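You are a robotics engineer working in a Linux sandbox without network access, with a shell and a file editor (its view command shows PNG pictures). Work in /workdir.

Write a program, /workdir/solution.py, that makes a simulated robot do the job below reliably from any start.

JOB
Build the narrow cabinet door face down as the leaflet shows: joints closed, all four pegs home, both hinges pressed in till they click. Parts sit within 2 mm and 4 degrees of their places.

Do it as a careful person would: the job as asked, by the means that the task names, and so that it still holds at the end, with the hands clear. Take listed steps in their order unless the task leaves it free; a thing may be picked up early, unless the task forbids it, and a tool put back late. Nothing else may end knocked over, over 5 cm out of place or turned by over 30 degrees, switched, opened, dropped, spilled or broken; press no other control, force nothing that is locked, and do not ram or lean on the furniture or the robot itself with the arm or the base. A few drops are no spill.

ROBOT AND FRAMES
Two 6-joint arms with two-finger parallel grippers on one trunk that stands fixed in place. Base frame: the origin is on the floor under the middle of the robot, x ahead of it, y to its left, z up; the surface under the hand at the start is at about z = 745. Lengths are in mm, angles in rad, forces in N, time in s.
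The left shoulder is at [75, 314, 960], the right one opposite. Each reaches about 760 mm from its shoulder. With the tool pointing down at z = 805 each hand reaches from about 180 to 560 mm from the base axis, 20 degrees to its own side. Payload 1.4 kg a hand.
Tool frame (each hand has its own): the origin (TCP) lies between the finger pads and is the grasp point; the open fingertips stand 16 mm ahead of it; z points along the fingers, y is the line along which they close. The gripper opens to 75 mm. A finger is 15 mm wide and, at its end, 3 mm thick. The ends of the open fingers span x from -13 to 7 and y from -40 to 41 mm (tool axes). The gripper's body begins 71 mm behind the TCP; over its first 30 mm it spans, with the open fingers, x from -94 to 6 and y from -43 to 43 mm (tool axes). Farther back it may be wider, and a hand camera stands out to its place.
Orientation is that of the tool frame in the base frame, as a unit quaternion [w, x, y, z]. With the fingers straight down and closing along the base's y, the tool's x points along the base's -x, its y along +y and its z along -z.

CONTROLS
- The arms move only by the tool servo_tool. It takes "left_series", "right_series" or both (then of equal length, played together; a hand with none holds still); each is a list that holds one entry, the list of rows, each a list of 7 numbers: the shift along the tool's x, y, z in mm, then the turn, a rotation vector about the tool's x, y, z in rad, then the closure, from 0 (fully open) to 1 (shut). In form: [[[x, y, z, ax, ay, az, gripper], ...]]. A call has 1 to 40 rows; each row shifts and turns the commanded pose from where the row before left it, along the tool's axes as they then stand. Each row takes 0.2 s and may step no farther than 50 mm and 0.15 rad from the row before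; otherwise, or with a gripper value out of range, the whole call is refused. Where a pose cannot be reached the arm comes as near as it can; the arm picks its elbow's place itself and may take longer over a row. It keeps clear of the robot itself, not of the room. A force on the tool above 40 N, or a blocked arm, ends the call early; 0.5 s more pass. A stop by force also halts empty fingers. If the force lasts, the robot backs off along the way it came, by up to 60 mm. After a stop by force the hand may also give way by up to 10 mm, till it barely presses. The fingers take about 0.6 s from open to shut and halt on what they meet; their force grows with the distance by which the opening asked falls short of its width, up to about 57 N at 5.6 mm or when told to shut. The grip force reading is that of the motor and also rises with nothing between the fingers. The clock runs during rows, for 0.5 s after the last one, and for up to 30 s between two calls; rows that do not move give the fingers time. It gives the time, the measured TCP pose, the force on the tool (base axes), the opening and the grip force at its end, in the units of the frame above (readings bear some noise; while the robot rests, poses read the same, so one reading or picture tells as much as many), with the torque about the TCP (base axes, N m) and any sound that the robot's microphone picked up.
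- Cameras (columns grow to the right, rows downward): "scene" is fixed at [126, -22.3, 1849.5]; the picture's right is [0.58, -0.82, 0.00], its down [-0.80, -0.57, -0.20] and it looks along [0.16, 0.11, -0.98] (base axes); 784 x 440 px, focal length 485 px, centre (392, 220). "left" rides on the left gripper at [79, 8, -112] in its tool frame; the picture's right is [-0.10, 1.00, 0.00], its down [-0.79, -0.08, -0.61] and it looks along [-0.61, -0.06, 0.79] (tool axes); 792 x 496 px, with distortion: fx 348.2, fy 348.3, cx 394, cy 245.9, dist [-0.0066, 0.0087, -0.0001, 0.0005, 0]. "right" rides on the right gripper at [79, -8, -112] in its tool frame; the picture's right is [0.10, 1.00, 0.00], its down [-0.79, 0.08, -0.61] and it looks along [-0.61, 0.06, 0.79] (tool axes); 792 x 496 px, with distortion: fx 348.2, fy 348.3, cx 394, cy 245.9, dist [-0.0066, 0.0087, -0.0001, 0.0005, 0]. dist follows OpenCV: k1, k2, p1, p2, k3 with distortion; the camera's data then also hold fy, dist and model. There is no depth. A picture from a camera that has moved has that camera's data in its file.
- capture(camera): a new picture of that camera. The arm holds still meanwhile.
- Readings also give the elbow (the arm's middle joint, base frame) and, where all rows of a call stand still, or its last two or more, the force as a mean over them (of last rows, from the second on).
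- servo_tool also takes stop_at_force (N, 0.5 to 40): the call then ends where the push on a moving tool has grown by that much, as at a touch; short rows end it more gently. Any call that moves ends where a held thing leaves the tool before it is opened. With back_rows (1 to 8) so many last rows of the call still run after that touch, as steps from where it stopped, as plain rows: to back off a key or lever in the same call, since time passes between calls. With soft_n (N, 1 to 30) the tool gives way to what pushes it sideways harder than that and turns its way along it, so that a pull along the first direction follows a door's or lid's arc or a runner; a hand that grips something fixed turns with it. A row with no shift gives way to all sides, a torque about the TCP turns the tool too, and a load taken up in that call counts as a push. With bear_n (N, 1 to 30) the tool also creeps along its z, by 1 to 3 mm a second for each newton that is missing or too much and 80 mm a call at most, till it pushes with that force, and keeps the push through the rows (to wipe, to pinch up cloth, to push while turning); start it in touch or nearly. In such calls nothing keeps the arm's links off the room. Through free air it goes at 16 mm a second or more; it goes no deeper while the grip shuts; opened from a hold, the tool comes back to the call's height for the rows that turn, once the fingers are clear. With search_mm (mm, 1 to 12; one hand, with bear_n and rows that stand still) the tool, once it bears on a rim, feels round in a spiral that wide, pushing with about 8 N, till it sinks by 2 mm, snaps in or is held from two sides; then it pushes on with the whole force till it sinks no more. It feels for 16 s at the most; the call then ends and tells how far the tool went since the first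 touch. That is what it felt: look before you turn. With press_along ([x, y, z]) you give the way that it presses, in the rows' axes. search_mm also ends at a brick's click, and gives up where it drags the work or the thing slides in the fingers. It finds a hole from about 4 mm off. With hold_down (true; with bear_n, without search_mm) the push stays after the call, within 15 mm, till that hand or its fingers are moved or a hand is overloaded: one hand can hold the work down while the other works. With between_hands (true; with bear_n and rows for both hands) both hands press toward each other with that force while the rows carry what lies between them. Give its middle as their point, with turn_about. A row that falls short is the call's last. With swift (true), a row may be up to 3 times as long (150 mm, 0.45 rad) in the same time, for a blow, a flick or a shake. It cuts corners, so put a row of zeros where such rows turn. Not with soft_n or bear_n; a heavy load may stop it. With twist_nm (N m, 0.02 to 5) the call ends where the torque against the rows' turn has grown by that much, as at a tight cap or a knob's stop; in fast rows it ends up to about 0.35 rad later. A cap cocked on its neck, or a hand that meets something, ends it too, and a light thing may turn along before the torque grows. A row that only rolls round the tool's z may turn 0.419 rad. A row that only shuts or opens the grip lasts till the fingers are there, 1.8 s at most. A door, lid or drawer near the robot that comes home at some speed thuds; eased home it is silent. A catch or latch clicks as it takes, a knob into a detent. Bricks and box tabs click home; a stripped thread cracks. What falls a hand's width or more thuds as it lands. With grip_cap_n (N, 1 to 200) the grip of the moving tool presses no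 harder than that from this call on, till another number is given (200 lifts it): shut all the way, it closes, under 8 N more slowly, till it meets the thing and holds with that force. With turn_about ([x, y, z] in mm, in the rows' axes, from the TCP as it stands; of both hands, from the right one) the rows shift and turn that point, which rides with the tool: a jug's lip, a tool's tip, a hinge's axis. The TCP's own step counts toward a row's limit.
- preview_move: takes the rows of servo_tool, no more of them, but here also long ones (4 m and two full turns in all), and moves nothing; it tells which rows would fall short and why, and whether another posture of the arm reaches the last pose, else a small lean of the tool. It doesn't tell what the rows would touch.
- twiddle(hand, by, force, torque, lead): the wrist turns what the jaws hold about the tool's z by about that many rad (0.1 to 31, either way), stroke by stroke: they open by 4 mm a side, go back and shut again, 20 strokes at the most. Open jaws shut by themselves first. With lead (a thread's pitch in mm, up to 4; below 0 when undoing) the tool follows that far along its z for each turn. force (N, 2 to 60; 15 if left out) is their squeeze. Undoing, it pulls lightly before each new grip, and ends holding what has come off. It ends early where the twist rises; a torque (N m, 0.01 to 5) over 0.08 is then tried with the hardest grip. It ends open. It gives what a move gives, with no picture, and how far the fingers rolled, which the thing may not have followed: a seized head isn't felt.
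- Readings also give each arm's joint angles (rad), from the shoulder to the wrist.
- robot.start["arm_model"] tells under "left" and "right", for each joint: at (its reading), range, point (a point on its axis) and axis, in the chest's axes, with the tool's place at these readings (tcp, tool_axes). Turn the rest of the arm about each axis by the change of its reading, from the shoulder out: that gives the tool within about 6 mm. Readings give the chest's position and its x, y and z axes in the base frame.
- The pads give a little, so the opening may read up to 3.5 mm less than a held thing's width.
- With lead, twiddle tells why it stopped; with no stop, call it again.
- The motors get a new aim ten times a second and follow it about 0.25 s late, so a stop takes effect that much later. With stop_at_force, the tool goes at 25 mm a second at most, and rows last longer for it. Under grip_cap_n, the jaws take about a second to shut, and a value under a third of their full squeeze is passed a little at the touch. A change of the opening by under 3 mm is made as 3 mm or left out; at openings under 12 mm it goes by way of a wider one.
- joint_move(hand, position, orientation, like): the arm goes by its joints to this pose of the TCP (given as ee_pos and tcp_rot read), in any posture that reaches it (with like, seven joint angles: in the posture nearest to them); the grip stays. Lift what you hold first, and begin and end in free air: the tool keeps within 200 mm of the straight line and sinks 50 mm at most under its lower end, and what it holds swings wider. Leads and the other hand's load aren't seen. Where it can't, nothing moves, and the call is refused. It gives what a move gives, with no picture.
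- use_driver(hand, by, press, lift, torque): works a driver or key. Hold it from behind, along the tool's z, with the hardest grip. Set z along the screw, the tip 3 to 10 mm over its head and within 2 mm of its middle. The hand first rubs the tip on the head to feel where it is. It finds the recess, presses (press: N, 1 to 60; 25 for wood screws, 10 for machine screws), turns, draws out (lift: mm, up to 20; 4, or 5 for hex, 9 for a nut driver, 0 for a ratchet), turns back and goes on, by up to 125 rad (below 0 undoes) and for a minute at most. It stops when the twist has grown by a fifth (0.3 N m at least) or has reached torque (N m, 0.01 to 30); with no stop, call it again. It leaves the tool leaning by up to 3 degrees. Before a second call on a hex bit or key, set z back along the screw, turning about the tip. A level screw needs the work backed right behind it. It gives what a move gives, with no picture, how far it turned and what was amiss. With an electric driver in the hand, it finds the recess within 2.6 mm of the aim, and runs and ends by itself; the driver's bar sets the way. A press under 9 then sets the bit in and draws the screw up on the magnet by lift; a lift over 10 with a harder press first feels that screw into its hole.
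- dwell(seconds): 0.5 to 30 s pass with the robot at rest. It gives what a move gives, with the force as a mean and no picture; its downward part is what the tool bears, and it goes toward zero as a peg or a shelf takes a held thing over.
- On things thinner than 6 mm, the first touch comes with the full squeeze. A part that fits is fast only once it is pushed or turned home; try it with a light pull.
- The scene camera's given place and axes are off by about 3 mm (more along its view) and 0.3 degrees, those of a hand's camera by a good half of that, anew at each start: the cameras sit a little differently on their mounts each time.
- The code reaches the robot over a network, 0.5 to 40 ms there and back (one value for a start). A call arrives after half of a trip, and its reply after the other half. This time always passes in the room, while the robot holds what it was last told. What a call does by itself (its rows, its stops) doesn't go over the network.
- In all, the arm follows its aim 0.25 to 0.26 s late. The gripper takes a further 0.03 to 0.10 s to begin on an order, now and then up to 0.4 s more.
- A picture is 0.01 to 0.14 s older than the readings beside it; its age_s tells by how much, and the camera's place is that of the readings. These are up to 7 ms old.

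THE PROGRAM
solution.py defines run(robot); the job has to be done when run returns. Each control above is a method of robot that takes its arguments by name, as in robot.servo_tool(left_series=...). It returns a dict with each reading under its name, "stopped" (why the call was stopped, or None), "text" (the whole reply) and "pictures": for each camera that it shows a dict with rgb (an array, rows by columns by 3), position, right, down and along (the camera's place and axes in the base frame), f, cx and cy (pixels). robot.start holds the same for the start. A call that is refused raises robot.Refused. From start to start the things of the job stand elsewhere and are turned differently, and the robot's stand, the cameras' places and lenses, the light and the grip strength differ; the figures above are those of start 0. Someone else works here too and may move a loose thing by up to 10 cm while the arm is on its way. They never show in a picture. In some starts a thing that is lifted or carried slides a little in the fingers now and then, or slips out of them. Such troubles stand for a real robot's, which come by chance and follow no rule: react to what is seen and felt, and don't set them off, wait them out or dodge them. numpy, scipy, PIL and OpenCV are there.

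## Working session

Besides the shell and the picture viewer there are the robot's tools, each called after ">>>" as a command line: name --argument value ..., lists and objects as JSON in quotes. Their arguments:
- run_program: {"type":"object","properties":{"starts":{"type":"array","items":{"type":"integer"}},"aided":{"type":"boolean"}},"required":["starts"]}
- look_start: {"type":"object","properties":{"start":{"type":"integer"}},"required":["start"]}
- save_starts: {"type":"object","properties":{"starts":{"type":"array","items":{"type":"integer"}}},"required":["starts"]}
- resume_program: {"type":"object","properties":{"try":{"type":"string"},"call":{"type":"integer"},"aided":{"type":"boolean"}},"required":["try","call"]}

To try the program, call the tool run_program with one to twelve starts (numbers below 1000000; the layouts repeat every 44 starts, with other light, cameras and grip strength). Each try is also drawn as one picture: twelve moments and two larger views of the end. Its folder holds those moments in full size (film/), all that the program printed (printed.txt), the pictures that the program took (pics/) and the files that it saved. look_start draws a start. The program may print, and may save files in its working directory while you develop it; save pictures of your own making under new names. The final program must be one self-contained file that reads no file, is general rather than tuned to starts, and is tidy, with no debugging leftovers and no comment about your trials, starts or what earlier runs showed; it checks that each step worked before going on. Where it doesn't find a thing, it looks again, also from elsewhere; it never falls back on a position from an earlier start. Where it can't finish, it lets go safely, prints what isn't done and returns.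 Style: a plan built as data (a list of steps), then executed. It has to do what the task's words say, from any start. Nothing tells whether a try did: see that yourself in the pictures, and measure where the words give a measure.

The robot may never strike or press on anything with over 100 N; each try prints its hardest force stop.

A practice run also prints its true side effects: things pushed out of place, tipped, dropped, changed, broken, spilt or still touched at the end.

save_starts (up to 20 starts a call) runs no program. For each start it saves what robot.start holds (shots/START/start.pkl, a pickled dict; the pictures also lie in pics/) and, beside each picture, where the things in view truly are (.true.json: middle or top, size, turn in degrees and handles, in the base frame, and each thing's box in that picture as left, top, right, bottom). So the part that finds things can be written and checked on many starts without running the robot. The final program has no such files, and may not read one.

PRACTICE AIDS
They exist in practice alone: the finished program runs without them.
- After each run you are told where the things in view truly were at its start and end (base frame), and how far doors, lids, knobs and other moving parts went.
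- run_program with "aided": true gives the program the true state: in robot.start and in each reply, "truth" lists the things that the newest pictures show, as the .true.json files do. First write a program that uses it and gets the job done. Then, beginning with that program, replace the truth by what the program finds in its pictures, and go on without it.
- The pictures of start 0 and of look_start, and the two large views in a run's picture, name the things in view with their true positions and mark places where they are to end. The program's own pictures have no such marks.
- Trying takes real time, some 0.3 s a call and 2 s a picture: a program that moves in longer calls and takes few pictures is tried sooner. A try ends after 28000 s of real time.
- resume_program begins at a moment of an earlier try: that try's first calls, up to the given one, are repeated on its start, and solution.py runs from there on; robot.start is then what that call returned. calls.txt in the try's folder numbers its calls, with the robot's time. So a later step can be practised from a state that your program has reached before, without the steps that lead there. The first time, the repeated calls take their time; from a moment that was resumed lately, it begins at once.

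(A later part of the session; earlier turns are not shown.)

```bash
cd /workdir; cat src/p6_shop.py
```

```text
from p5_arm import *
# ---------------------------------------------------------------- the things on the bench, and looking at them

FLAT = variances(15, 15, 0.1, 0.001, 0.001, 0.15)
LOOSE = variances(15, 15, 4, 0.08, 0.08, 0.15)
STIRRED = variances(2, 2, 0, 0, 0, 0.015)
NUDGED = variances(5, 5, 0, 0, 0, 0.04)
ROCKED = variances(0, 0, 0.7, 0.015, 0.015, 0.02)
CREEP = variances(0.1, 0.05, 0.1, 0.001, 0.003, 0.001)
SLIP = variances(4, 0.3, 4, 0.01, 0.15, 0.01)
SLIDES = ((0.75, 1, (0,), (0, -0.12, 0.12, -0.25, 0.25)), (0.35, 1, (0,), (-0.4, 0.4, -0.55, 0.55, -0.7, 0.7)),
          (0.35, 6, (10, 20), np.linspace(-0.75, 0.75, 11)))
OVER_THE_SHOULDER = np.array([-0.45, 0.0, 1.0])
SEARCH = [(x, y, (-0.3, 0.4 * lean, 1)) for lean in (0, 1, -1) for x, y in
          ((-200, 300), (-40, 350), (90, 330), (-200, 100), (-60, 150), (-200, -100), (-60, -120), (-200, -300), (-50, -300))]
SEARCH[9:9] = [(-255, y, (0.5, -0.5 * np.sign(y), 1)) for y in (300, 120, -120, -300)]
AROUND = [OVER_THE_SHOULDER, (-0.3, 0.5, 1), (-0.3, -0.5, 1), (0.1, 0, 1), (-0.8, 0, 1)]
SIGHT_LINE = unit(np.array([-0.36, 0.0, 0.93]))


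class Thing:
    """A part: its shape, the ways it can rest, the ways it can be gripped, and what is known of it.

    It is joined once it has entered its joint, and has a seat, which it follows from then on, once it is fast there.
    Once it has tumbled it may lie on another part, or in one of the further ways that falls lists.
    Its facing is the evidence so far that it does not lie the other way round.
    """

    def __init__(self, name, shape, least, weight=0.0, rests=(), turns=1, grips=(), falls=()):
        self.name, self.shape, self.least, self.weight = name, shape, least, weight
        self.rests, self.turns, self.grips, self.falls = list(rests), turns, grips, list(falls)
        self.place, self.seat, self.known, self.missed, self.joined = np.eye(4), None, False, True, False
        self.facing, self.slack, self.snags, self.tumbled, self.sure = 0.0, None, [], False, False

    @property
    def T(self):
        return self.seat.T if self.seat else self.place

    @T.setter
    def T(self, T):
        self.place = T

    def lose(self):
        self.missed, self.tumbled, self.facing = True, True, 0.0

    @property
    def lies(self):
        return self.rests + self.falls * self.tumbled

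    def rest_like(self, T):
        return min((rest for rest, _ in self.lies), key=lambda rest: abs(rest - T)[2, :3] @ (0.2, 0, 1))

    def surplus(self, fit):
        """By how much a fit is better than it has to be; of a long thing, a part is enough."""
        return max(fit.trust - self.least, (fit.score - 0.45) * (self.shape.radius > 90))

    def apart(self, A, B):
        """The farthest that a corner moves from the place A to the place B, unless the thing looks the same after it."""
        corners = self.shape.corners * ((0, 0, 1) if self.shape is PEG else 1)
        twins = [B, B @ at(yaw=np.pi)] if self.shape in (RAIL, PANEL) else [B]
        return min(np.linalg.norm(apply(A, corners) - apply(T, corners), axis=1).max() for T in twins)


class Place:
    """A pose in a thing's frame, which follows whatever is learnt of that thing."""

    def __init__(self, base, offset):
        self.base, self.offset = base, offset

    @property
    def T(self):
        return self.base.T @ self.offset

    def moved(self, x=0.0, y=0.0, z=0.0):
        return Place(self.base, at(x, y, z) @ self.offset)


class Shop:
    """Both arms and all things: finds the things and moves the arms between them."""

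    def __init__(self, robot, things):
        self.robot, self.things = robot, things
        self.chart = Chart(robot.start)
        self.arms = [Arm(robot, hand, self.chart) for hand in ('right', 'left')]
        self.bench = Thing('bench', BENCH, 0.3)
        self.bench.T = at(440, 50, BOARD_Z)
        self.parked = set()

    # ---- room to move

    def resting(self, *but):
        held = [arm.load for arm in self.arms]
        return [thing for thing in self.things if thing.known and thing not in held and thing not in but]

    def obstacles(self, *but):
        fixed = [(self.bench.T, body) for body in (BENCH, LEAFLET, TABLE, BESIDE_BOARD)] + [(np.eye(4), SHELF)]
        return fixed + [(thing.T, thing.shape) for thing in self.resting(*but)]

    def clutter(self, *but):
        """The obstacles that stand up from the board and the table."""
        return [(T, FITTINGS if body is BENCH else body) for T, body in self.obstacles(*but) if body is not TABLE]

    @staticmethod
    def room(body, T, obstacles, enough=30.0):
        for place, other in obstacles:
            enough = clearance(body, T, other, place, enough) if enough > 0 else enough
        return enough

    def headroom(self, arm, q, obstacles, enough):
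        tool = self.chart.tool(arm.hand, q)
        room = self.room(hand_body(arm.opening), tool, obstacles, enough)
        return self.room(arm.load.shape, tool @ arm.hold, obstacles, room) if arm.load else room

    def sweep(self, arm, start, end):
        """Joint positions from start to end, with the tool's height changing evenly."""
        A, B = self.chart.tool(arm.hand, start), self.chart.tool(arm.hand, end)
        count = int(max(np.linalg.norm(B[:3, 3] - A[:3, 3]) / 22, abs(end - start).max() / 0.08)) + 1
        path = []
        for t in np.arange(1, count + 1) / count:
            q = start + (end - start) * t
            T = self.chart.tool(arm.hand, q)
            level = arm.joints(raised(T, A[2, 3] + t * (B[2, 3] - A[2, 3]) - T[2, 3]), 0.01)
            path.append(q if level is None or abs(level - q).max() > 0.5 else level)
        return path

    def waypoints(self, arm, goal):
        """Joint positions over and behind both ends of a move and in between, with the ends first."""
        A, B = arm.tool, self.chart.tool(arm.hand, goal)
        middle = self.chart.tool(arm.hand, (arm.q + goal) / 2)
        tools = [at(x=-back, z=up) @ T for T in (A, B) for back in (0, 50, 110, -50) for up in (0, 25, 60, 110, 170) if back or up]
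        tools += [raised(T, max(A[2, 3], B[2, 3]) - T[2, 3]) for T in (A, B)]
        tools += [pose(middle[:3, :3], (x, middle[1, 3], BOARD_Z + z)) for x in (290, 350, 420) for z in (50, 80, 130, 200)]
        return [arm.q, goal] + [q for q in (arm.joints(T, 0.03) for T in tools) if q is not None]

    def route_costs(self, arm, nodes):
        """Short ways are cheap; an empty hand keeps high over whatever may have been moved, a full one keeps low."""
        tips = np.array([apply(self.chart.tool(arm.hand, q), FINGERTIP) for q in nodes])
        across = np.linalg.norm(tips[:, None, :2] - tips[:, :2], axis=2) + 60 * abs(np.array(nodes)[:, None] - nodes).max(2)
        height = tips[:, 2] - BOARD_Z
        dislike = np.maximum(height - 60, 0) / 40 if arm.load else np.maximum(95 - height, 0) / 12
        return 25 + abs(height[:, None] - height) + across * (1 + np.maximum(dislike[:, None], dislike))

    def travel(self, arm, goal):
        for other in self.arms:
            if other is not arm:
                self.park(other)
        self.parked.discard(arm.hand)
        self.cross(arm, goal)

    def cross(self, arm, goal, margin=14.0):
        """Moves the arm to the joints goal by the lowest way that keeps clear of everything."""
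        obstacles = self.obstacles() + [(other.tool, hand_body(75)) for other in self.arms if other is not arm]
        ends = [(forward(arm.hand, q)[:3, 3], self.headroom(arm, q, obstacles, margin)) for q in (arm.q, goal)]

        def clear(q):
            here = forward(arm.hand, q)[:3, 3]
            needed = min([margin] + [room - 1.5 + 0.2 * np.linalg.norm(here - end) for end, room in ends])
            return self.headroom(arm, q, obstacles, margin) >= needed - 1e-6

        nodes = self.waypoints(arm, goal)
        costs, legs = self.route_costs(arm, nodes), {}
        for k in range(2, len(nodes)):
            if not clear(nodes[k]):
                costs[k] = costs[:, k] = np.inf
        while True:
            length, before = dijkstra(costs, indices=0, return_predecessors=True)
            if np.isinf(length[1]):
                raise OutOfReach('no clear way for the %s arm' % arm.hand)
            way = [1]
            while way[0]:
                way.insert(0, before[way[0]])
            for a, b in zip(way, way[1:]):
                if (a, b) not in legs:
                    legs[a, b] = self.sweep(arm, nodes[a], nodes[b])
                    if not all(clear(q) for q in legs[a, b]):
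                        costs[a, b] = np.inf
                        break
            else:
                return arm.follow([q for a, b in zip(way, way[1:]) for q in legs[a, b] + [nodes[b]]])

    def park(self, arm):
        if arm.hand not in self.parked:
            self.cross(arm, inverse(arm.hand, pose(DOWN, (255, 335 * SIDE[arm.hand], 1000))))
            arm.resync(anyway=True)
            self.parked.add(arm.hand)

    # ---- looking

    def picture(self, arm):
        view = View(self.robot.capture(camera=arm.hand)['pictures'][arm.hand], arm.opening)
        view.arm, view.q, view.effort, view.seen = arm.hand, arm.q, arm.effort, {}
        view.load = [(arm.load, arm.hold)] if arm.load else []
        self.chart.aim(view)
        return view

    def screens(self, view, thing):
        """What may hide the thing in this view."""
        screens = [(other.T, other.shape.solids) for other in self.resting(thing) if self.in_the_way(view, other, thing)]
        screens += [(view.tool @ T, load.shape.solids) for load, T in view.load if load is not thing]
        screens += [(np.eye(4), SHELF.solids)]
        fixed = LEAFLET.solids + FITTINGS.solids * (thing is not self.bench)
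        return screens + [(self.bench.T, fixed)] * self.bench.known

    @staticmethod
    def in_the_way(view, other, thing):
        if not thing.known:
            return True
        (a, ra), (b, rb) = [(apply(t.T, t.shape.middle) - view.eye, t.shape.radius) for t in (other, thing)]
        return np.linalg.norm(unit(a) - unit(b)) < 1.5 * (ra / np.linalg.norm(a) + rb / np.linalg.norm(b)) + 0.05

    @staticmethod
    def match(view, thing, spread, screens, distance):
        """The thing's best fit within the spread around where it is expected."""
        blur = 350 * np.sqrt(np.trace(spread[:3, :3])) / distance
        if blur < 2.5 or thing.shape is BENCH:
            return refine(view, thing.shape, thing.T, thing.T, spread, screens)
        turn = 1.5 * np.sqrt(spread[5, 5])
        guesses = [nudge(thing.T, np.r_[np.zeros(5), a]) for a in ((0, -turn, turn) if turn * thing.shape.radius > 3 else (0,))]
        fit = locate(view, thing.shape, guesses, spread, int(min(3 * blur + 4, 100)), screens, 3)
        return refine(view, thing.shape, fit.T, thing.T, spread, screens, (3, 2))

    def measure(self, view, thing, wanted=True):
        """Fits a thing near where it is expected and, if it is there, learns from it."""
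        spread = self.chart.spread(view, thing)
        screens = self.screens(view, thing)
        index, _, _, _, shown = contour(view, thing.shape, thing.T, screens)
        if len(index) < 25 or not wanted and len(index) < 60 and shown < 0.5:
            return False
        distance = np.linalg.norm(apply(thing.T, thing.shape.edge[index]) - view.eye, axis=1).mean()
        fit = self.match(view, thing, spread, screens, distance)
        if fit.score < thing.least + 0.1 and thing is not self.bench and (wanted or shown > 0.4):
            moved = NUDGED + 6 * ROCKED * (thing.shape is HINGE)
            wider = self.match(view, thing, spread + moved, screens, distance)
            if wider.score > max(thing.least + 0.1, fit.score + 0.15):
                fit = wider
                self.chart.loosen(thing, moved)
        if thing.shape is HINGE and thing.tumbled and not thing.joined and shown > 0.8:
            fit = self.turn_over(view, thing, fit, screens)
        if fit.score >= thing.least + 0.1 and self.chart.surprise(view, thing, fit) > 5:
            self.chart.doubt(view.arm)
            self.chart.loosen(thing, STIRRED * (thing is not self.bench))
        if fit.score < thing.least or fit.count < 25 or self.chart.surprise(view, thing, fit) > 7:
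            thing.missed |= shown > 0.4 and distance < 400
            return False
        self.chart.update(view, thing, fit)
        view.seen[thing], thing.missed = fit, False
        if thing.shape is RAIL and not thing.joined:
            self.read_groove(view, thing, screens)
        return True

    def turn_over(self, view, hinge, fit, screens):
        """A hinge looks much the same with its flange on the other side; turns it about if that fits better on the whole."""
        T, spread = fit.T @ at(yaw=np.pi), NUDGED + 4 * ROCKED
        T = at(*T[:2, 3], self.floor(hinge, T), yaw_of(T)) @ hinge.rest_like(T)
        twin = locate(view, HINGE, [T], spread, 16, screens, 2)
        note('turn over', fit.score, twin.score)
        hinge.facing += fit.score - twin.score
        if hinge.facing > -0.08 or twin.score < max(fit.score, 0.5):
            return fit
        hinge.facing = -hinge.facing
        self.chart.put(hinge, T, spread)
        return twin

    @staticmethod
    def read_groove(view, rail, screens):
        """A rail's grooved edge has a dark band; turns the rail about if the band is on the other side."""
        side = np.sign(apply(inv(rail.T), view.eye)[1])
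        points = apply(rail.T, [[(x, 26 * side, z) for x in range(-20, 21, 2)] for z in (16, 9.5, 3)])
        shown, pixels = view.shows(points.reshape(-1, 3), screens, 3).reshape(3, -1).all(0), view.project(points)
        height = np.linalg.norm(pixels[0, 10] - pixels[2, 10])
        if shown.sum() >= 8 and height >= 9 and side * unit(view.eye - points[1, 10]) @ rail.T[:3, 1] > 0.2:
            upper, middle, lower = np.log(np.median(view.sample(pixels)[:, shown], 1) + 1)
            rail.facing += side * min(height, 18) / 12 * np.clip((middle - (upper + lower) / 2 + 0.1) / 0.1, -1, 1)
            if rail.facing < 0:
                rail.T, rail.facing = rail.T @ at(yaw=np.pi), -rail.facing

    def measure_load(self, view, arm):
        """Fits the load in the hand, where it was or where it has slid to."""
        load, T = arm.load, view.tool @ arm.hold
        turn, screens = np.kron(np.eye(2), view.tool[:3, :3]), self.screens(view, load)
        shape = HELD_PEG if load.shape is PEG else load.shape
        if load.shape is PEG:
            screens += [(thing.T, thing.shape.blots) for thing in self.resting() + [self.bench] if thing.shape is not PEG]
        spread = turn @ (load.slack + CREEP) @ turn.T
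        fit = refine(view, shape, T, T, spread, screens, (4, 3, 2))
        pivot = view.tool @ at(z=8)
        for good, scale, sinks, angles in SLIDES[:2 if load.shape is PEG else 3]:
            if fit.score < good:
                wide = turn @ (load.slack + scale * SLIP) @ turn.T
                guesses = [pivot @ pose(ry(a)) @ inv(pivot) @ raised(T, -sink) for sink in sinks for a in angles]
                slid = refine(view, shape, locate(view, shape, guesses, wide, 24, screens, 4 * len(sinks)).T, T, wide, screens, (3, 2))
                if slid.score > max(fit.score + 0.1, 0.57 if load.shape is PEG else 0.44 + 0.01 * scale) and slid.count > 0.7 * fit.count:
                    fit, spread = slid, wide
        if fit.score > 0.3:
            arm.hold, load.T, view.seen[load] = inv(view.tool) @ fit.T, fit.T, fit
            load.slack = turn.T @ np.linalg.inv(np.linalg.inv(spread) + 0.3 * fit.info) @ turn
            view.load = [(load, arm.hold)]

    def look(self, arm, *wanted):
        """Takes a picture and measures the wanted things, and the larger things as landmarks."""
        view = self.picture(arm)
        if arm.load:
            self.measure_load(view, arm)
        marks = [thing for thing in self.resting(*wanted) if thing.shape is not PEG]
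        marks.sort(key=lambda thing: -thing.shape.radius)
        for thing in marks[:1] + [self.bench] + marks[1:] + list(wanted):
            if thing.known and not thing.seat:
                self.measure(view, thing, thing in wanted)
        if arm.load:
            arm.load.T = view.tool @ arm.hold
        return view

    def watch(self, arm, thing):
        """Looks at a thing that has just been moved; returns whether it is where it should be."""
        thing.missed = thing not in self.look(arm, thing).seen
        return not thing.missed

    def vantages(self, arms, point, distance, toward=UP, unlike=()):
        """Free tool poses, best first, from which a hand camera sees point from about the direction toward."""
        options = []
        for arm in arms:
            azimuth = np.arctan2(point[1] - 300 * SIDE[arm.hand], point[0] - 60)
            for yaw, pitch, lean in itertools.product(range(-100, 101, 20), range(-45, 46, 15), (-30, -15, 0, 15, 30)):
                R = rz(azimuth + yaw * DEG) @ ry(pitch * DEG) @ rx(lean * DEG) @ DOWN
                back = -R @ SIGHT_LINE
                cost = np.linalg.norm(back - toward) + abs(yaw) / 500 + abs(lean) / 200 + 0.15 * (arm.hand in self.parked)
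                cost += sum(max(0, 0.6 - np.linalg.norm(R - view.tool[:3, :3]) / 2) for view in unlike)
                options.append((cost, arm, pose(R, point + back * distance - R @ self.chart.mount[arm.hand][:3, 3])))
        obstacles = self.obstacles()
        for _, arm, T in sorted(options, key=lambda option: option[0]):
            eye = apply(T, self.chart.mount[arm.hand][:3, 3])
            if T[0, 3] < 200 or SHELF.solids[0].hides(eye, point[None], 5)[0]:
                continue
            q = arm.joints(T)
            if q is not None and q[2] > 0.75 and self.headroom(arm, q, obstacles, 25) >= 25:
                yield arm, q

    def look_at(self, point, distance, *wanted, arms=None, **where):
        for arm, q in itertools.islice(self.vantages(arms or self.arms, point, distance, **where), 6):
            with contextlib.suppress(OutOfReach):
                self.travel(arm, q)
                return self.look(arm, *wanted)
        raise OutOfReach('no place to look from')

    # ---- finding

    def support(self, points):
        """For each point, the height of the board or of the flat part that lies under it."""
        heights = np.full(len(points), BOARD_Z)
        for part in self.resting():
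            xy = apply(inv(part.T), points)[:, :2]
            over = ((xy > part.shape.low[:2]) & (xy < part.shape.high[:2])).all(1) & part.shape.bright
            heights[over] = np.maximum(heights[over], BOARD_Z + part.shape.high[2])
        return heights

    def floor(self, thing, T):
        """What the thing would rest on at T; a small dark one may have fallen on a flat part."""
        return self.support(apply(T, [thing.shape.middle]))[0] if thing.tumbled and not thing.shape.bright else BOARD_Z

    def strange_edges(self, view, thing, grid):
        """Which points of a grid on the bench show edges that no known thing accounts for."""
        pixels, least = view.project(grid), 1.2 * thing.shape.contrast
        busy = view.sample(pixels, np.linalg.norm(view.slopes, axis=2)) > least / (least + 1)
        rim = apply(self.bench.T, BOARD.corners[BOARD.corners[:, 2] == 0])
        known = np.zeros(view.grey.shape, np.uint8)
        for a, b in itertools.combinations(rim, 2):
            if np.linalg.norm(a - b) < 900:
                line = np.linspace(a, b, 60)
                cv2.polylines(known, [np.int32(view.project(line[(line - view.eye) @ view.camera[:3, 2] > 30]))], False, 1, 13)
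        busy &= view.sample(pixels, known) == 0
        busy[busy] = view.shows(grid[busy], self.screens(view, thing), 5.0)
        return busy

    def dark_patches(self, view, grid):
        """Which points of a grid on the bench show something dark on a flat part, where that has no hole."""
        grid = np.dstack([grid[..., :2], self.support(grid.reshape(-1, 3)).reshape(grid.shape[:2])])
        dark, grey = grid[..., 2] > BOARD_Z, view.sample(view.project(grid))
        dark[dark] = view.shows(grid[dark], [(t.T, t.shape.blots if t.shape.bright else t.shape.solids) for t in self.resting()], 2.5)
        if dark.any():
            dark &= grey < 0.7 * np.median(grey[dark])
        return cv2.erode(np.uint8(dark), np.ones((2, 2))) > 0

    def seeds(self, view, thing):
        """Places on and around the board at which the picture shows something that is not known."""
        X, Y = np.meshgrid(np.arange(-335, 190, 2.5), np.arange(-440, 490, 2.5), indexing='ij')
        grid = apply(self.bench.T, np.dstack([X, Y, 0 * X + 10]))
        busy = self.strange_edges(view, thing, grid) | (thing.tumbled and not thing.shape.bright and self.dark_patches(view, grid))
        mass = cv2.boxFilter(np.float32(busy & (np.linalg.norm(grid - view.eye, axis=2) < 480)), -1, (13, 13), normalize=False)
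        seeds = []
        while mass.max() > 10 and len(seeds) < 40:
            best = np.unravel_index(mass.argmax(), mass.shape)
            seeds.append(grid[best] - 10 * UP)
            mass[np.hypot(X - X[best], Y - Y[best]) < 36] = 0
        return seeds

    def on_board(self, thing, T, margin):
        """Whether the thing, or the middle part of a long one, is over the board."""
        corners = thing.shape.middle + (thing.shape.corners - thing.shape.middle) * (0.6 if thing.shape.radius > 90 else 1)
        xy = apply(inv(self.bench.T) @ T, corners)[:, :2]
        return (xy > BOARD.corners.min(0)[:2] + margin).all() and (xy < BOARD.corners.max(0)[:2] - margin).all()

    def settle_on(self, view, thing, fit, screens):
        """The fit and its spread, taken as resting level wherever the picture allows that."""
        rest, floor = thing.rest_like(fit.T), self.floor(thing, fit.T)
        level = at(*fit.T[:2, 3], floor, yaw_of(fit.T)) @ rest
        spread = FLAT + ROCKED * (tilt_of(rest) > 0)
        if self.on_board(thing, level, 0) and np.linalg.norm(gap(level, fit.T)[3:]) < 0.12:
            flat = refine(view, thing.shape, level, level, spread + variances(0, 0, 0.6, 0.004, 0.004, 0), screens, (5, 3, 2))
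            if flat.score > fit.score - 0.06:
                return at(*flat.T[:2, 3], floor, yaw_of(flat.T)) @ rest, spread
        return fit.T, LOOSE

    def candidates(self, view, thing, seeds):
        """Fits of the thing in this view, turned every way around each seed; a long thing has one end at the seed."""
        screens, shape, matches = self.screens(view, thing), thing.shape, []
        holes = [(part.T, part.shape.blots) for part in self.resting() if part.shape.bright and not shape.bright]
        anchor = shape.middle + (0, (shape.high[1] - 12) * (shape.radius > 90), 0)
        for seed in seeds:
            reach = int(30 * 350 / np.linalg.norm(seed - view.eye))
            near = [(T, solids) for T, solids in screens if self.covers(view, T, solids, seed, shape.radius + anchor[1] + 40)]
            found = []
            for rest, yaws in thing.lies:
                for yaw in yaws:
                    T = at(yaw=yaw) @ rest
                    T[:2, 3] += seed[:2] - apply(T, anchor)[:2]
                    found += slide(view, shape, raised(T, self.floor(thing, T)), reach, near, 1, 0.5)
            matches += sorted(found, key=lambda match: -match[0])[:3]
        fits, solid = [], [(T, body) for T, body in self.obstacles(thing) if body is not BESIDE_BOARD]
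        for _, T in sorted(matches, key=lambda match: -match[0])[:14]:
            leans = (0, 0.22, -0.22) if shape is PLAIN_STILE and not self.on_board(thing, T, 5) else (0,)
            for turn, lean in itertools.product(np.arange(thing.turns) * np.pi, leans):
                guess = T @ pose(rz(turn) @ ry(lean))
                prior = raised(guess, thing.rest_like(T)[2, 3] + self.floor(thing, T) - guess[2, 3])
                fit = refine(view, shape, guess, prior, LOOSE, screens + holes, (9, 6, 4, 3, 2, 2))
                if fit.shown > 0.5 and self.room(shape, fit.T, solid, 1) > -5 and (shape is not PEG or self.on_board(thing, fit.T, 8)):
                    fits.append(fit)
        return sorted(fits, key=lambda fit: -fit.trust)

    @staticmethod
    def covers(view, T, solids, point, radius):
        return any(s.hides(apply(inv(T), view.eye), apply(inv(T), [point]), radius)[0] for s in solids)

    def spot(self, views, thing, near=None):
        """Searches the views for a thing whose place is not known, everywhere or only near a point."""
        found, searches = [], []
        thing.known = thing.joined = False
        for view in views:
            self.chart.aim(view)
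            seeds = self.seeds(view, thing)
            searches.append(([s for s in seeds if near is None or np.linalg.norm(s - near) < thing.shape.radius + 130], view))
        for seeds, view in sorted(searches, key=lambda search: -len(search[0])):
            found += [(fit.trust, view, fit) for fit in self.candidates(view, thing, seeds)[:1]]
            if found and found[-1][0] > thing.least + 0.28:
                break
        trust, view, fit = max(found, key=lambda f: f[0], default=(0, None, None))
        if trust >= thing.least + 0.07:
            self.chart.put(thing, *self.settle_on(view, thing, fit, self.screens(view, thing)))
            thing.known, thing.facing = True, 0.0
            thing.known = self.measure(view, thing)
        thing.missed = True
        return thing.known

    def inspect(self, thing, distance=230, toward=OVER_THE_SHOULDER, unlike=()):
        return self.look_at(apply(thing.T, thing.shape.middle), distance + 0.5 * thing.shape.radius, thing, toward=unit(toward), unlike=unlike)

    def confirm(self, thing):
        """Looks closely where the thing is thought to be, until two views agree on its place there or nearby."""
        views, doubts = [], 0
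        for toward in AROUND[:3] * thing.joined:
            self.chart.loosen(thing, STIRRED)
            views.append(self.inspect(thing, 250, np.array(toward), views))
            if thing in views[-1].seen:
                return True
        for toward in AROUND:
            expected, thing.known = thing.T, True
            self.chart.loosen(thing, NUDGED)
            views.append(self.inspect(thing, 250, np.array(toward), views))
            before, now = ([0] + [thing.surplus(view.seen[thing]) if thing in view.seen else 0 for view in views])[-2:]
            note('confirm', thing.name, before, now)
            if now > 0.25 or min(before, now) > 0.1 or self.spot(
                    views[-1:], thing, apply(expected, thing.shape.middle)) and thing.apart(expected, thing.T) < 20:
                thing.missed, thing.sure = False, True
                return True
            doubts += not thing.known
            note('unconfirmed', thing.name, thing.known, thing.apart(expected, thing.T))
            if doubts > 2:
                break
        thing.known = False
        return False

    def find(self, thing):
        """Looks for a thing where it last was, then all over the bench."""
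        note('find', thing.name, thing.known)
        if thing.known and self.confirm(thing):
            return True
        for x, y, toward in SEARCH:
            with contextlib.suppress(OutOfReach):
                view = self.look_at(apply(self.bench.T, (x, y, 10)), 290, toward=unit(np.array(toward)))
                if self.spot([view], thing) and self.confirm(thing):
                    return True
        thing.missed = False
        return False
```

```bash
cd /workdir; cat src/p7_parts.py src/p8_hands.py
```

```text
from p6_shop import *
# ---------------------------------------------------------------- the parts and how they are gripped

PEG_LYING = pose(ry(np.pi / 2), (0, 0, 3.75))


class Grip:
    """A tool pose in a part's frame, with the part's width between the fingers; slant is how level the camera's sight of it is."""

    def __init__(self, yaw, pitch, centre, depth, width, cost, frame=np.eye(4)):
        R = rz(yaw) @ ry(pitch) @ DOWN
        self.T = frame @ pose(R, np.array(centre) + R @ (depth * FINGER_AXIS - FINGERTIP))
        self.width, self.cost, self.slant = width, cost, np.linalg.norm(unit(apply(self.T, (79, 0, -112)))[:2])


def flat_grips(yaw, width, height, shifts, most=40, clear=3.0, cost=0.0, frame=np.eye(4)):
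    """Grips from above, leaning by most degrees at most, on a part that lies on the board, with the fingertips just clear of that."""
    grips = []
    for flip, pitch, shift in itertools.product((0, np.pi), np.arange(-most, most + 1, 10) * DEG, shifts):
        depth = (height - clear - 6.5 * abs(np.sin(pitch))) / -(ry(pitch) @ DOWN @ FINGER_AXIS)[2]
        grips.append(Grip(yaw + flip, pitch, rz(yaw) @ (shift, 0, height), depth, width, cost + (pitch / 0.6) ** 2 + (shift / 30) ** 2, frame))
    return grips


def hinge_grips():
    """Grips on the hinge's arm, and across its cup for where the arm cannot be got at."""
    holds = ((58, 11), (58, 5), (66, 4), (50, 5), (42, 6.5), (34, 5))
    grips = [Grip(flip, pitch * DEG, (1, 0, height), depth, 16, (11 - depth) / 10)
             for flip in (0, np.pi) for pitch in range(-150, 151, 10) for height, depth in holds]
    grips += [Grip(flip, pitch * DEG, (0, 0, 3), 3, 35, 5) for flip in (0, np.pi) for pitch in range(-130, 131, 10)]
    return [grip for grip in grips if clearance(hand_body(grip.width + 4), grip.T, HINGE, np.eye(4)) > 1.0]


def peg_grips():
    """Grips on the peg's upper end, some so slanting that they take it lying; and plain ones to lay it elsewhere."""
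    holds = [(pitch, 31, 7 - abs(pitch) / 25, (pitch / 35) ** 2) for pitch in range(-50, 51, 10)]
    holds += [(side * pitch, 29, depth, 4) for side in (1, -1) for pitch, depth in ((45, -2.2), (52, -1.2), (60, -0.3))]
    grips = [Grip(yaw * DEG, pitch * DEG, (0, 0, height), depth, 8, cost) for yaw in range(0, 360, 15) for pitch, height, depth, cost in holds]
    middle = inv(PEG_LYING) @ at(x=18)
    return grips + flat_grips(0, 8, 4, (0,), 30, 2.2, 1, middle) + flat_grips(np.pi / 2, 36, 4, (-5, 0, 5), 10, 2.2, 5, middle)


def door_parts():
    def around(span, step):
        return np.arange(0, span, step) * DEG

    level = np.eye(4)
    stile = flat_grips(np.pi / 2, 52, 10, (0, -20, 20, -40, 40))
    rail = flat_grips(0, 52, 10, (0,)) + [Grip(yaw, pitch * DEG, (0, 0, 19), 4.5 - abs(pitch) / 12, 48, 6)
                                          for yaw in (np.pi / 2, -np.pi / 2) for pitch in (-20, 0, 20)]
    rail += flat_grips(0, 34, 9.5, (-41, 41), 30, cost=8)
    hinge, hinge_rests = hinge_grips(), [(level, around(360, 30)), (FLANGE_DOWN, around(360, 15))]
    peg, peg_rests = peg_grips(), [(level, [0]), (PEG_LYING, around(180, 15) + np.pi / 2)]
    parts = [Thing('bored stile', BORED_STILE, 0.5, 1.5, [(level, around(360, 4))], 2, stile),
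             Thing('plain stile', PLAIN_STILE, 0.4, 1.6, [(level, around(360, 4))], 2, stile),
             Thing('panel', PANEL, 0.5, 0.6, [(level, around(360, 5))], 1, flat_grips(np.pi / 2, 59, 9, (0, -20, 20)))]
    parts += [Thing('rail', RAIL, 0.47, 0.3, [(level, around(180, 12))], 2, rail) for _ in range(2)]
    parts += [Thing('hinge', HINGE, 0.3, 0.6, hinge_rests, 1, hinge, [(FLANGE_UP, around(360, 15))]) for _ in range(2)]
    return parts + [Thing('peg', PEG, 0.45, 0.0, peg_rests, 1, peg) for _ in range(4)]
from p7_parts import *
# ---------------------------------------------------------------- picking up, carrying and setting down

SNUG, ROOMY, WIDE = 9, 15, 22
GRASPED = variances(0.7, 0.7, 0.3, 0.004, 0.004, 0.008)
PINCHED = variances(1, 1, 0, 0, 0, 0.015)
SET_DOWN = variances(2, 2, 0.1, 0.001, 0.001, 0.03)
SPARE_SPOTS = list(itertools.product((-90, -130, -170, -210), range(-300, 301, 60)))


class Hands(Shop):
    """Chooses grips and arms, and moves things from place to place, by way of spare spots where one grip won't do."""

    # ---- choosing

    def rough_costs(self, thing, places, finesse=1.0):
        """For each place, arm and grip: how awkward that is for the joints; a stretched arm is unsteady."""
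        tools = np.array(places)[:, None] @ np.array([grip.T for grip in thing.grips])
        lowest = (tools[..., 2, :3] @ hand_body(0).corners.T).min(-1) + tools[..., 2, 3]
        floor = np.array([min(BOARD_Z, apply(T, thing.shape.corners)[:, 2].min()) for T in places])
        costs = []
        for arm in self.arms:
            q = np.array([self.chart.rough_joints(arm.hand, at(z=z) @ tools) for z in (0, 45)])
            room = np.nan_to_num(np.minimum(q - np.maximum(JOINT_LOW, (-9, -9, 0.45, -9, -9, -9)), JOINT_HIGH - q), nan=-1).min(0)
            cost = 2 * np.exp(-room / 0.15).sum(-1) + 10 * finesse * np.exp(-room[..., 2] / 0.2) + [grip.cost for grip in thing.grips]
            costs.append(np.where((room.min(-1) > 0.09) & (lowest > floor[:, None] + 0.5), cost, np.inf))
        return np.concatenate(costs, 1)

    def leeway(self, thing, T, grip, spare=SNUG):
        """How near the open hand comes to other things on its way down to this grip."""
        body, tool = hand_body(min(75, grip.width + spare)), T @ grip.T
        if self.room(body, tool, [(self.bench.T, GROUND)], 2) < 0.5:
            return 0.0
        others = self.clutter(thing)
        return min(self.room(body, raised(tool, z), others, 12) for z in (0, 15, 35))

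    def spare_places(self, thing):
        """Where the thing may be let go on the board, each with the place in which it then comes to rest."""
        places = []
        for (rest, _), (x, y), yaw in itertools.product(thing.rests, SPARE_SPOTS, np.arange(0, 360, 30) * DEG):
            if thing.shape is PEG and (tilt_of(thing.T) < 1 or np.cos(yaw) > -0.4 if tilt_of(rest) else yaw):
                continue
            T = at(yaw=yaw) @ rest
            T[:2, 3] += (x, y) - apply(T, thing.shape.middle)[:2]
            if self.on_board(thing, self.bench.T @ T, 4):
                places.append((T, T))
                if thing.shape is HINGE and not tilt_of(rest):
                    places.append((T @ at(x=-16) @ pose(ry(-15 * DEG)) @ at(x=16), T))
        return places

    def is_free(self, thing, T, room=12):
        in_the_open = apply(T, thing.shape.corners)[:, 0].min() > SHELF.high[0] + 16
        return in_the_open and self.room(thing.shape, T, self.clutter(thing), room) >= room

    def choose(self, thing, goals, most):
        """The cost and the first move of the easiest way to any goal: arm, grip, and the goal or else a spare place.

        A goal is a list of places that the thing has to pass in one grip. A flat part that is to be fitted
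        had better be laid level first.
        """
        spare, count = self.spare_places(thing), len(thing.grips)
        drops = [self.bench.T @ drop for drop, _ in spare]
        rests = [self.bench.T @ rest for _, rest in spare]
        tables = {'start': ([[thing.T]], self.rough_costs(thing, [thing.T])),
                  'goal': ([[place.T for place in goal] for goal in goals],
                           np.array([self.rough_costs(thing, [place.T for place in goal], 2).max(0) for goal in goals])),
                  'drop': ([[T] for T in drops], self.rough_costs(thing, drops)),
                  'rest': ([[T] for T in rests], self.rough_costs(thing, rests))}
        start, goal, drop, rest = (costs for _, costs in tables.values())
        goal += np.tile([0 if thing.shape.bright else 3 * grip.slant ** 6 + 8 * max(0, 0.45 - grip.slant) for grip in thing.grips], 2)
        for grip in thing.snags:
            start += np.tile([4 * np.exp(-np.linalg.norm(gap(grip.T, other.T) * (1, 1, 1, 30, 30, 30)) / 8) for other in thing.grips], 2)
        checked = set()
        for _ in range(1500):
            held, links = [start[0]], []
            for _ in range(most):
                down = held[-1] + drop
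                up = down.min(1)[:, None] + 4 + rest
                held.append(up.min(0))
                links.append((up.argmin(0), down.argmin(1)))
            totals = np.array(held)[:, None] + goal
            totals[0] += 20 * (thing.shape.bright and tilt_of(thing.T) > 0.03 and len(goals[0]) > 1)
            hops, g, k = np.unravel_index(totals.argmin(), totals.shape)
            if np.isinf(totals.min()):
                break
            way = [('goal', g, k)]
            for spots, grips in links[:hops][::-1]:
                way += [('rest', spots[k], k), ('drop', spots[k], grips[spots[k]])]
                k = grips[spots[k]]
            way.append(('start', 0, k))
            fresh = [entry for entry in way if entry not in checked]
            if not fresh:
                target = goals[g] if not hops else [Place(self.bench, T) for T in spare[way[-2][1]]]
                return totals.min(), self.arms[k // count], thing.grips[k % count], target, not hops
            for table, row, k in fresh:
                checked.add((table, row, k))
                places, costs = tables[table]
                if table == 'drop' and not self.is_free(thing, places[row][0]):
                    costs[row] = np.inf
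                    continue
                room = min(self.leeway(thing, T, thing.grips[k % count]) for T in places[row])
                cost = 8 * np.exp((1 - room) / 2.5) if room >= 1 else np.inf
                for twin in (k % count, k % count + count):
                    costs[row, twin] += cost
                    checked.add((table, row, twin))
        return np.inf, None, None, None, False

    # ---- handling

    def lift_for(self, thing, tool):
        """How far the hand has to rise for its fingertips to be over the thing."""
        return apply(thing.T, thing.shape.corners)[:, 2].max() - apply(tool, FINGERTIP)[2]

    def reach(self, arm, T):
        q = arm.joints(T, 0.02)
        if q is None:
            raise OutOfReach('the %s arm cannot reach that far' % arm.hand)
        self.travel(arm, q)

    def take(self, arm, thing, grip):
        spare = max((WIDE, ROOMY, SNUG), key=lambda spare: min(spare / 2, self.leeway(thing, thing.T, grip, spare)))
        lift = self.lift_for(thing, thing.T @ grip.T)
        thing.snags.append(grip)
        self.open(arm, grip.width + spare)
        self.reach(arm, raised(thing.T @ grip.T, lift + 22))
        for height in (lift + 5, 0):
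            seen = thing in self.look(arm, thing).seen or thing.seat
            self.make_sure(thing, seen and np.linalg.norm(arm.miss(thing.T @ grip.T)[3:]) < 0.5, 'is not where it was')
            arm.straight(raised(thing.T @ grip.T, height))
        arm.settle(thing.T @ grip.T, (1.2, 1.2, 1.0, 0.015, 0.015, 0.015), FINGERTIP, tries=5)
        self.make_sure(thing, np.linalg.norm(arm.miss(thing.T @ grip.T, FINGERTIP)[:3]) < 3.5, 'is not reached by the fingers')
        if thing.shape is PEG and tilt_of(thing.T) > 1:
            arm.stoop(2.5 - arm.miss(thing.T @ grip.T, FINGERTIP)[2], FINGERTIP)
        arm.grip(0)
        self.chart.loosen(thing, PINCHED)
        self.make_sure(thing, -5 < arm.opening - grip.width < 2.5, 'is not between the fingers')
        seen = thing in self.look(arm, thing).seen or thing.shape is PEG
        note('took', thing.name, arm.hand, seen, arm.opening, arm.miss(thing.T @ grip.T, FINGERTIP) * (1, 1, 1, 57, 57, 57))
        self.make_sure(thing, seen and np.linalg.norm(arm.miss(thing.T @ grip.T, FINGERTIP) * (1, 1, 1, 5, 5, 5)) < 5.3, 'has dodged the fingers')
        arm.load, arm.hold, arm.width = thing, inv(arm.tool) @ thing.T, arm.opening
        if thing.shape is PEG:
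            arm.hold = nudge(inv(grip.T), gap(inv(grip.T), arm.hold) * (1, 0, 1, 0, 1, 0))
        thing.T, thing.seat, thing.slack = thing.T, None, GRASPED * (1 if thing.shape.bright else 4)
        thing.sure, arm.pinch = True, apply(inv(arm.hold), FINGERTIP)
        if not thing.joined:
            self.pick_up(arm)
        thing.snags.clear()

    def pick_up(self, arm):
        """Lifts the load, first drawing it out from under the robot's own shelf if it reaches that far."""
        start = arm.tool
        under = SHELF.high[0] + 10 - apply(arm.load.T, arm.load.shape.corners)[:, 0].min()
        if under > 4 and arm.joints(at(x=under, z=12) @ start, 0.02) is not None:
            arm.straight(raised(start, 11), free=False)
            start = at(x=under) @ start
            arm.straight(raised(start, 13), free=False)
        arm.straight(raised(start, 24))
        self.check_load(arm)

    @staticmethod
    def make_sure(thing, holds, trouble):
        if not holds:
            thing.lose()
            raise Setback('the %s %s' % (thing.name, trouble))

    def open(self, arm, opening):
        if abs(arm.opening - min(opening, 75)) > 3:
            arm.grip(opening)

    def check_load(self, arm):
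        """Looks at the load, which has to be in the hand still and, unless it is a peg, plain to see and not far slid."""
        view, thing = self.look(arm), arm.load
        slid = np.linalg.norm(apply(inv(arm.hold), FINGERTIP) - arm.pinch) > 11 and thing.shape is HINGE and not thing.joined
        if not arm.holds or slid or thing.shape is not PEG and thing not in view.seen:
            raise Setback('the %s is not safe in the hand' % thing.name)

    def tool_for(self, arm, place):
        return place.T @ inv(arm.hold)

    def steer(self, arm, place, point, tolerance, way=UP, **how):
        """Brings a point of the load to its place, and looks again until the pictures agree."""
        for _ in range(3):
            arm.settle(self.tool_for(arm, place), tolerance, apply(arm.hold, point), way, **how)
            self.check_load(arm)
            if abs(arm.astray(self.tool_for(arm, place), tolerance, apply(arm.hold, point), way)[0]).max() < 1.3:
                return True
        return False

    def lower(self, arm, place, height=20):
        """Carries the load over its place and down to just above it."""
        self.reach(arm, self.tool_for(arm, place.moved(z=height)))
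        self.check_load(arm)
        arm.straight(self.tool_for(arm, place.moved(z=3)))

    def let_go(self, arm, spare, rest=None, spread=SET_DOWN):
        """Opens the hand and lifts it clear; rest is where the load will settle. Returns whether it is seen there."""
        thing, T = arm.load, arm.tool @ arm.hold
        if rest:
            self.chart.tie(thing, rest.base, spread, rest.offset)
        elif thing.shape.bright:
            self.chart.put(thing, at(*T[:2, 3], BOARD_Z, yaw_of(T)), spread)
        else:
            self.chart.put(thing, T, variances(1, 1, 2, 0.02, 0.02, 0.02))
        arm.load = None
        arm.unburden()
        arm.grip(arm.opening + spare + 2)
        arm.straight(raised(arm.tool, self.lift_for(thing, arm.tool) + 15), free=False)
        arm.resync()
        return self.watch(arm, thing)

    def touch_down(self, arm, drop, rest):
        arm.straight(self.tool_for(arm, drop.moved(z=3)))
        arm.settle(self.tool_for(arm, drop.moved(z=2)), (2, 2, 1, 0.015, 0.015, 0.03), arm.hold[:3, 3])
        arm.straight(self.tool_for(arm, drop.moved(z=-0.5)), free=False)
        return self.let_go(arm, SNUG, rest)

    def set_down(self, arm, drop, rest):
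        thing = arm.load
        self.reach(arm, self.tool_for(arm, drop.moved(z=20)))
        self.check_load(arm)
        if not self.touch_down(arm, drop, rest):
            thing.lose()
            self.make_sure(thing, self.confirm(thing), 'did not stay where it was put')

    def fetch(self, things, goals):
        """Gets the handiest of some things into a hand that can take it along a goal; returns the arm and that goal."""
        for _ in range(6):
            ways = [(*self.choose(thing, goals, 0 if thing.joined else 3), thing) for thing in things]
            cost, arm, grip, target, final, thing = min(ways, key=lambda way: way[0])
            if np.isinf(cost):
                raise Setback('no grip takes the %s to its place' % thing.name)
            note('fetch', thing.name, arm.hand, cost, final, self.in_door(thing.T)[:3, 3], tilt_of(thing.T) / DEG, 'grip', grip.T[:3, 3], grip.T[:3, 2])
            self.take(arm, thing, grip)
            if final:
                return arm, target
            self.set_down(arm, *target)
            things = [thing]
        raise Setback('the %s keeps coming to lie wrong' % thing.name)

    def move_aside(self, thing, zones):
        """Sets the thing down on a spare spot or near where it lies, outside the first of some zones that allows it."""
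        here = inv(self.bench.T) @ thing.T
        shifts = itertools.product(range(-120, 121, 20), repeat=2)
        rests = [at(*here[:2, 3] + shift, 0, yaw_of(here)) @ thing.rests[-int(tilt_of(here) > 1)][0] for shift in shifts]
        rests = [T for T in rests if self.on_board(thing, self.bench.T @ T, 4)]
        rests += [rest for drop, rest in self.spare_places(thing) if drop is rest]
        for zone, room in itertools.product(zones, (25, 10)):
            goals = [[Place(self.bench, T)] for T in rests
                     if clearance(thing.shape, T, zone, np.eye(4), 12) >= 12 and self.is_free(thing, self.bench.T @ T, room)]
            if goals and self.choose(thing, goals, 1)[0] < 40:
                arm, (rest,) = self.fetch([thing], goals)
                return self.set_down(arm, rest, rest)
        raise Setback('there is no room to put the %s aside' % thing.name)

    def unload(self, arm):
        """Leaves what the hand holds in its joint, or else on the nearest free spot, level if the hand can do that."""
        thing = arm.load
        if thing.joined:
            return self.let_go(arm, 5)
        self.rise(arm, apply(thing.T, thing.shape.corners)[:, 2].min(), 24)
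        here = inv(self.bench.T) @ thing.T
        rest = thing.rest_like(here)
        heading = np.arctan2(here[1, 2], here[0, 2]) if thing.shape is PEG and tilt_of(rest) else yaw_of(here)
        spots = sorted([tuple(here[:2, 3])] + SPARE_SPOTS, key=lambda spot: np.linalg.norm(spot - here[:2, 3]))
        for R, (x, y), turn in itertools.product((rz(heading) @ rest[:3, :3], here[:3, :3]), spots, (0, -0.6, 0.6)):
            place = Place(self.bench, pose(rz(turn) @ R, (x, y, -(thing.shape.corners @ R[2]).min())))
            tool = self.tool_for(arm, place)
            if self.on_board(thing, place.T, 15) and self.is_free(thing, place.T) and all(
                    arm.joints(raised(tool, z)) is not None for z in (0, 45)) and self.room(
                    hand_body(arm.opening + SNUG), tool, self.obstacles(), 1) > -1:
                self.reach(arm, raised(tool, 20))
                self.look(arm)
                return self.touch_down(arm, place, place)
        self.shove(arm, raised(arm.tool, -150), -UP, 2, arm.hold[:3, 3], 6.0)
        arm.ease(-UP)
        self.let_go(arm, SNUG)
        thing.lose()

    @staticmethod
    def rise(arm, z, height):
        """Lifts the hand straight up till what is now at z is height over the board, or as far as the arm reaches."""
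        for share in (1, 0.6, 0.3):
            above = raised(arm.tool, share * max(0, BOARD_Z + height - z))
            if arm.joints(above, 0.015) is not None:
                return arm.straight(above, free=False)

    def free_hands(self):
        """After a setback: sets down what is held, notes what was lost, and lifts the hands clear."""
        for arm in self.arms:
            if arm.hand in self.parked:
                continue
            arm.follow([arm.q + arm.give], free=False)
            arm.unburden()
            if arm.load:
                arm.load.lose()
            if arm.holds:
                self.unload(arm)
            arm.load = None
            if arm.opening < 74 and arm.closure > 0.95:
                arm.grip(arm.opening + SNUG)
            self.rise(arm, apply(arm.tool, FINGERTIP)[2], 90)
            arm.resync()

    # ---- pushing

    def shove(self, arm, tool, way, most, point, step=3.0, enough=0.4, haste=1.0, play=1.3):
        """Moves along way toward the pose tool, pressing harder while it sticks; returns how far it stays short.

        Where it strays by more than play it first goes back into line, and presses sideways if that did not help.
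        """
        force, aside, strayed, waits = 0.0, np.zeros(3), np.zeros(3), 0
        with contextlib.suppress(Blocked):
            for _ in range(60):
                miss = arm.miss(tool, point)[:3]
                short = miss @ way
                across = (miss - short * way) * (1, 1, 0.4 if arm.load else 1)
                note('shove', short, force, (arm.miss(tool, point) * (1, 1, 1, 1000, 1000, 1000)).round(1), aside, arm.force)
                if short < enough or force > most or np.linalg.norm(arm.force) > most + 11:
                    break
                astray = np.linalg.norm(across) > play * (1 + 0.2 * waits) and np.linalg.norm(aside) < 1.5
                if astray and across @ strayed > 0.5 * strayed @ strayed:
                    aside = aside + 0.15 * across
                elif across @ aside < np.linalg.norm(aside):
                    aside = aside * 0.5 * (across @ aside > 0)
                strayed, waits = across * astray, (waits + 1) * astray
                ahead = 0 if astray else min(step, short + 0.5)
                arm.straight(at(*way * (ahead - short)) @ tool, force=way * force + aside, point=point, free=False, pace=8.0)
                gained = short - arm.miss(tool, point)[:3] @ way
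                if not astray:
                    force += haste * (0.35 * force + 1 if gained < 0.3 * ahead else -0.4 * force if gained > 1.3 * ahead else 0)
        return arm.miss(tool, point)[:3] @ way

    @staticmethod
    def push_postures(height):
        """Tool poses against an edge of some height, with opening and cost: spread fingers head on, or shut ones side on."""
        postures = [(ry(pitch * DEG) @ DOWN, 70, abs(pitch + 32) / 57) for pitch in range(-40, -14, 5)]
        postures += [(ry(pitch * DEG) @ rz(yaw * DEG) @ DOWN, 0, 1.5 + abs(pitch + 22) / 57) for pitch in (-10, -20, -30) for yaw in (90, -90)]
        for R, opening, cost in postures:
            fingers = Body(hand_body(opening).solids[:2], 1.0).points @ R.T
            lift = 4.5 - fingers[:, 2].min()
            yield pose(R, (-fingers[fingers[:, 2] + lift < height, 0].max(), 0, lift)), opening, cost

    def push(self, edge, height, distance, most, haste=1.0):
        """Pushes a part's edge by distance along its x; returns how far the fingers went beyond where the edge was."""
        options = []
        for (offset, opening, cost), arm in itertools.product(self.push_postures(height), self.arms):
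            tools = [edge.T @ at(x=x, z=z) @ offset for x, z in ((-5, 30), (-5, 0), (distance, 0))]
            joints = [arm.joints(T, 0.1) for T in tools]
            room = min(self.room(hand_body(opening), T, self.clutter(), 10) for T in tools[:2])
            if all(q is not None for q in joints) and room > 1.5:
                options.append((cost - room / 20 + 4 * np.exp(-(joints[2][2] - 0.5) / 0.3), arm, offset, opening))
        if not options:
            raise Setback('no room to push')
        _, arm, offset, opening = min(options, key=lambda option: option[0])
        note('push', arm.hand, opening, offset[:3, 2], offset[:3, 3])
        self.open(arm, opening)
        self.reach(arm, edge.T @ at(x=-5, z=30) @ offset)
        self.look(arm)
        arm.straight(edge.T @ at(x=-5) @ offset)
        arm.settle(edge.T @ at(x=-5) @ offset, (1.5, 1.5, 1, 0.02, 0.02, 0.012), FINGERTIP)
        way = edge.T[:3, 0]
        short = self.shove(arm, edge.T @ at(x=distance) @ offset, way, most, FINGERTIP, 4.0, haste=haste, play=2.2)
        arm.ease(way, 3)
        arm.straight(at(*(-5 * way + 30 * UP)) @ arm.tool, free=False)
        arm.resync()
        return distance - short
```

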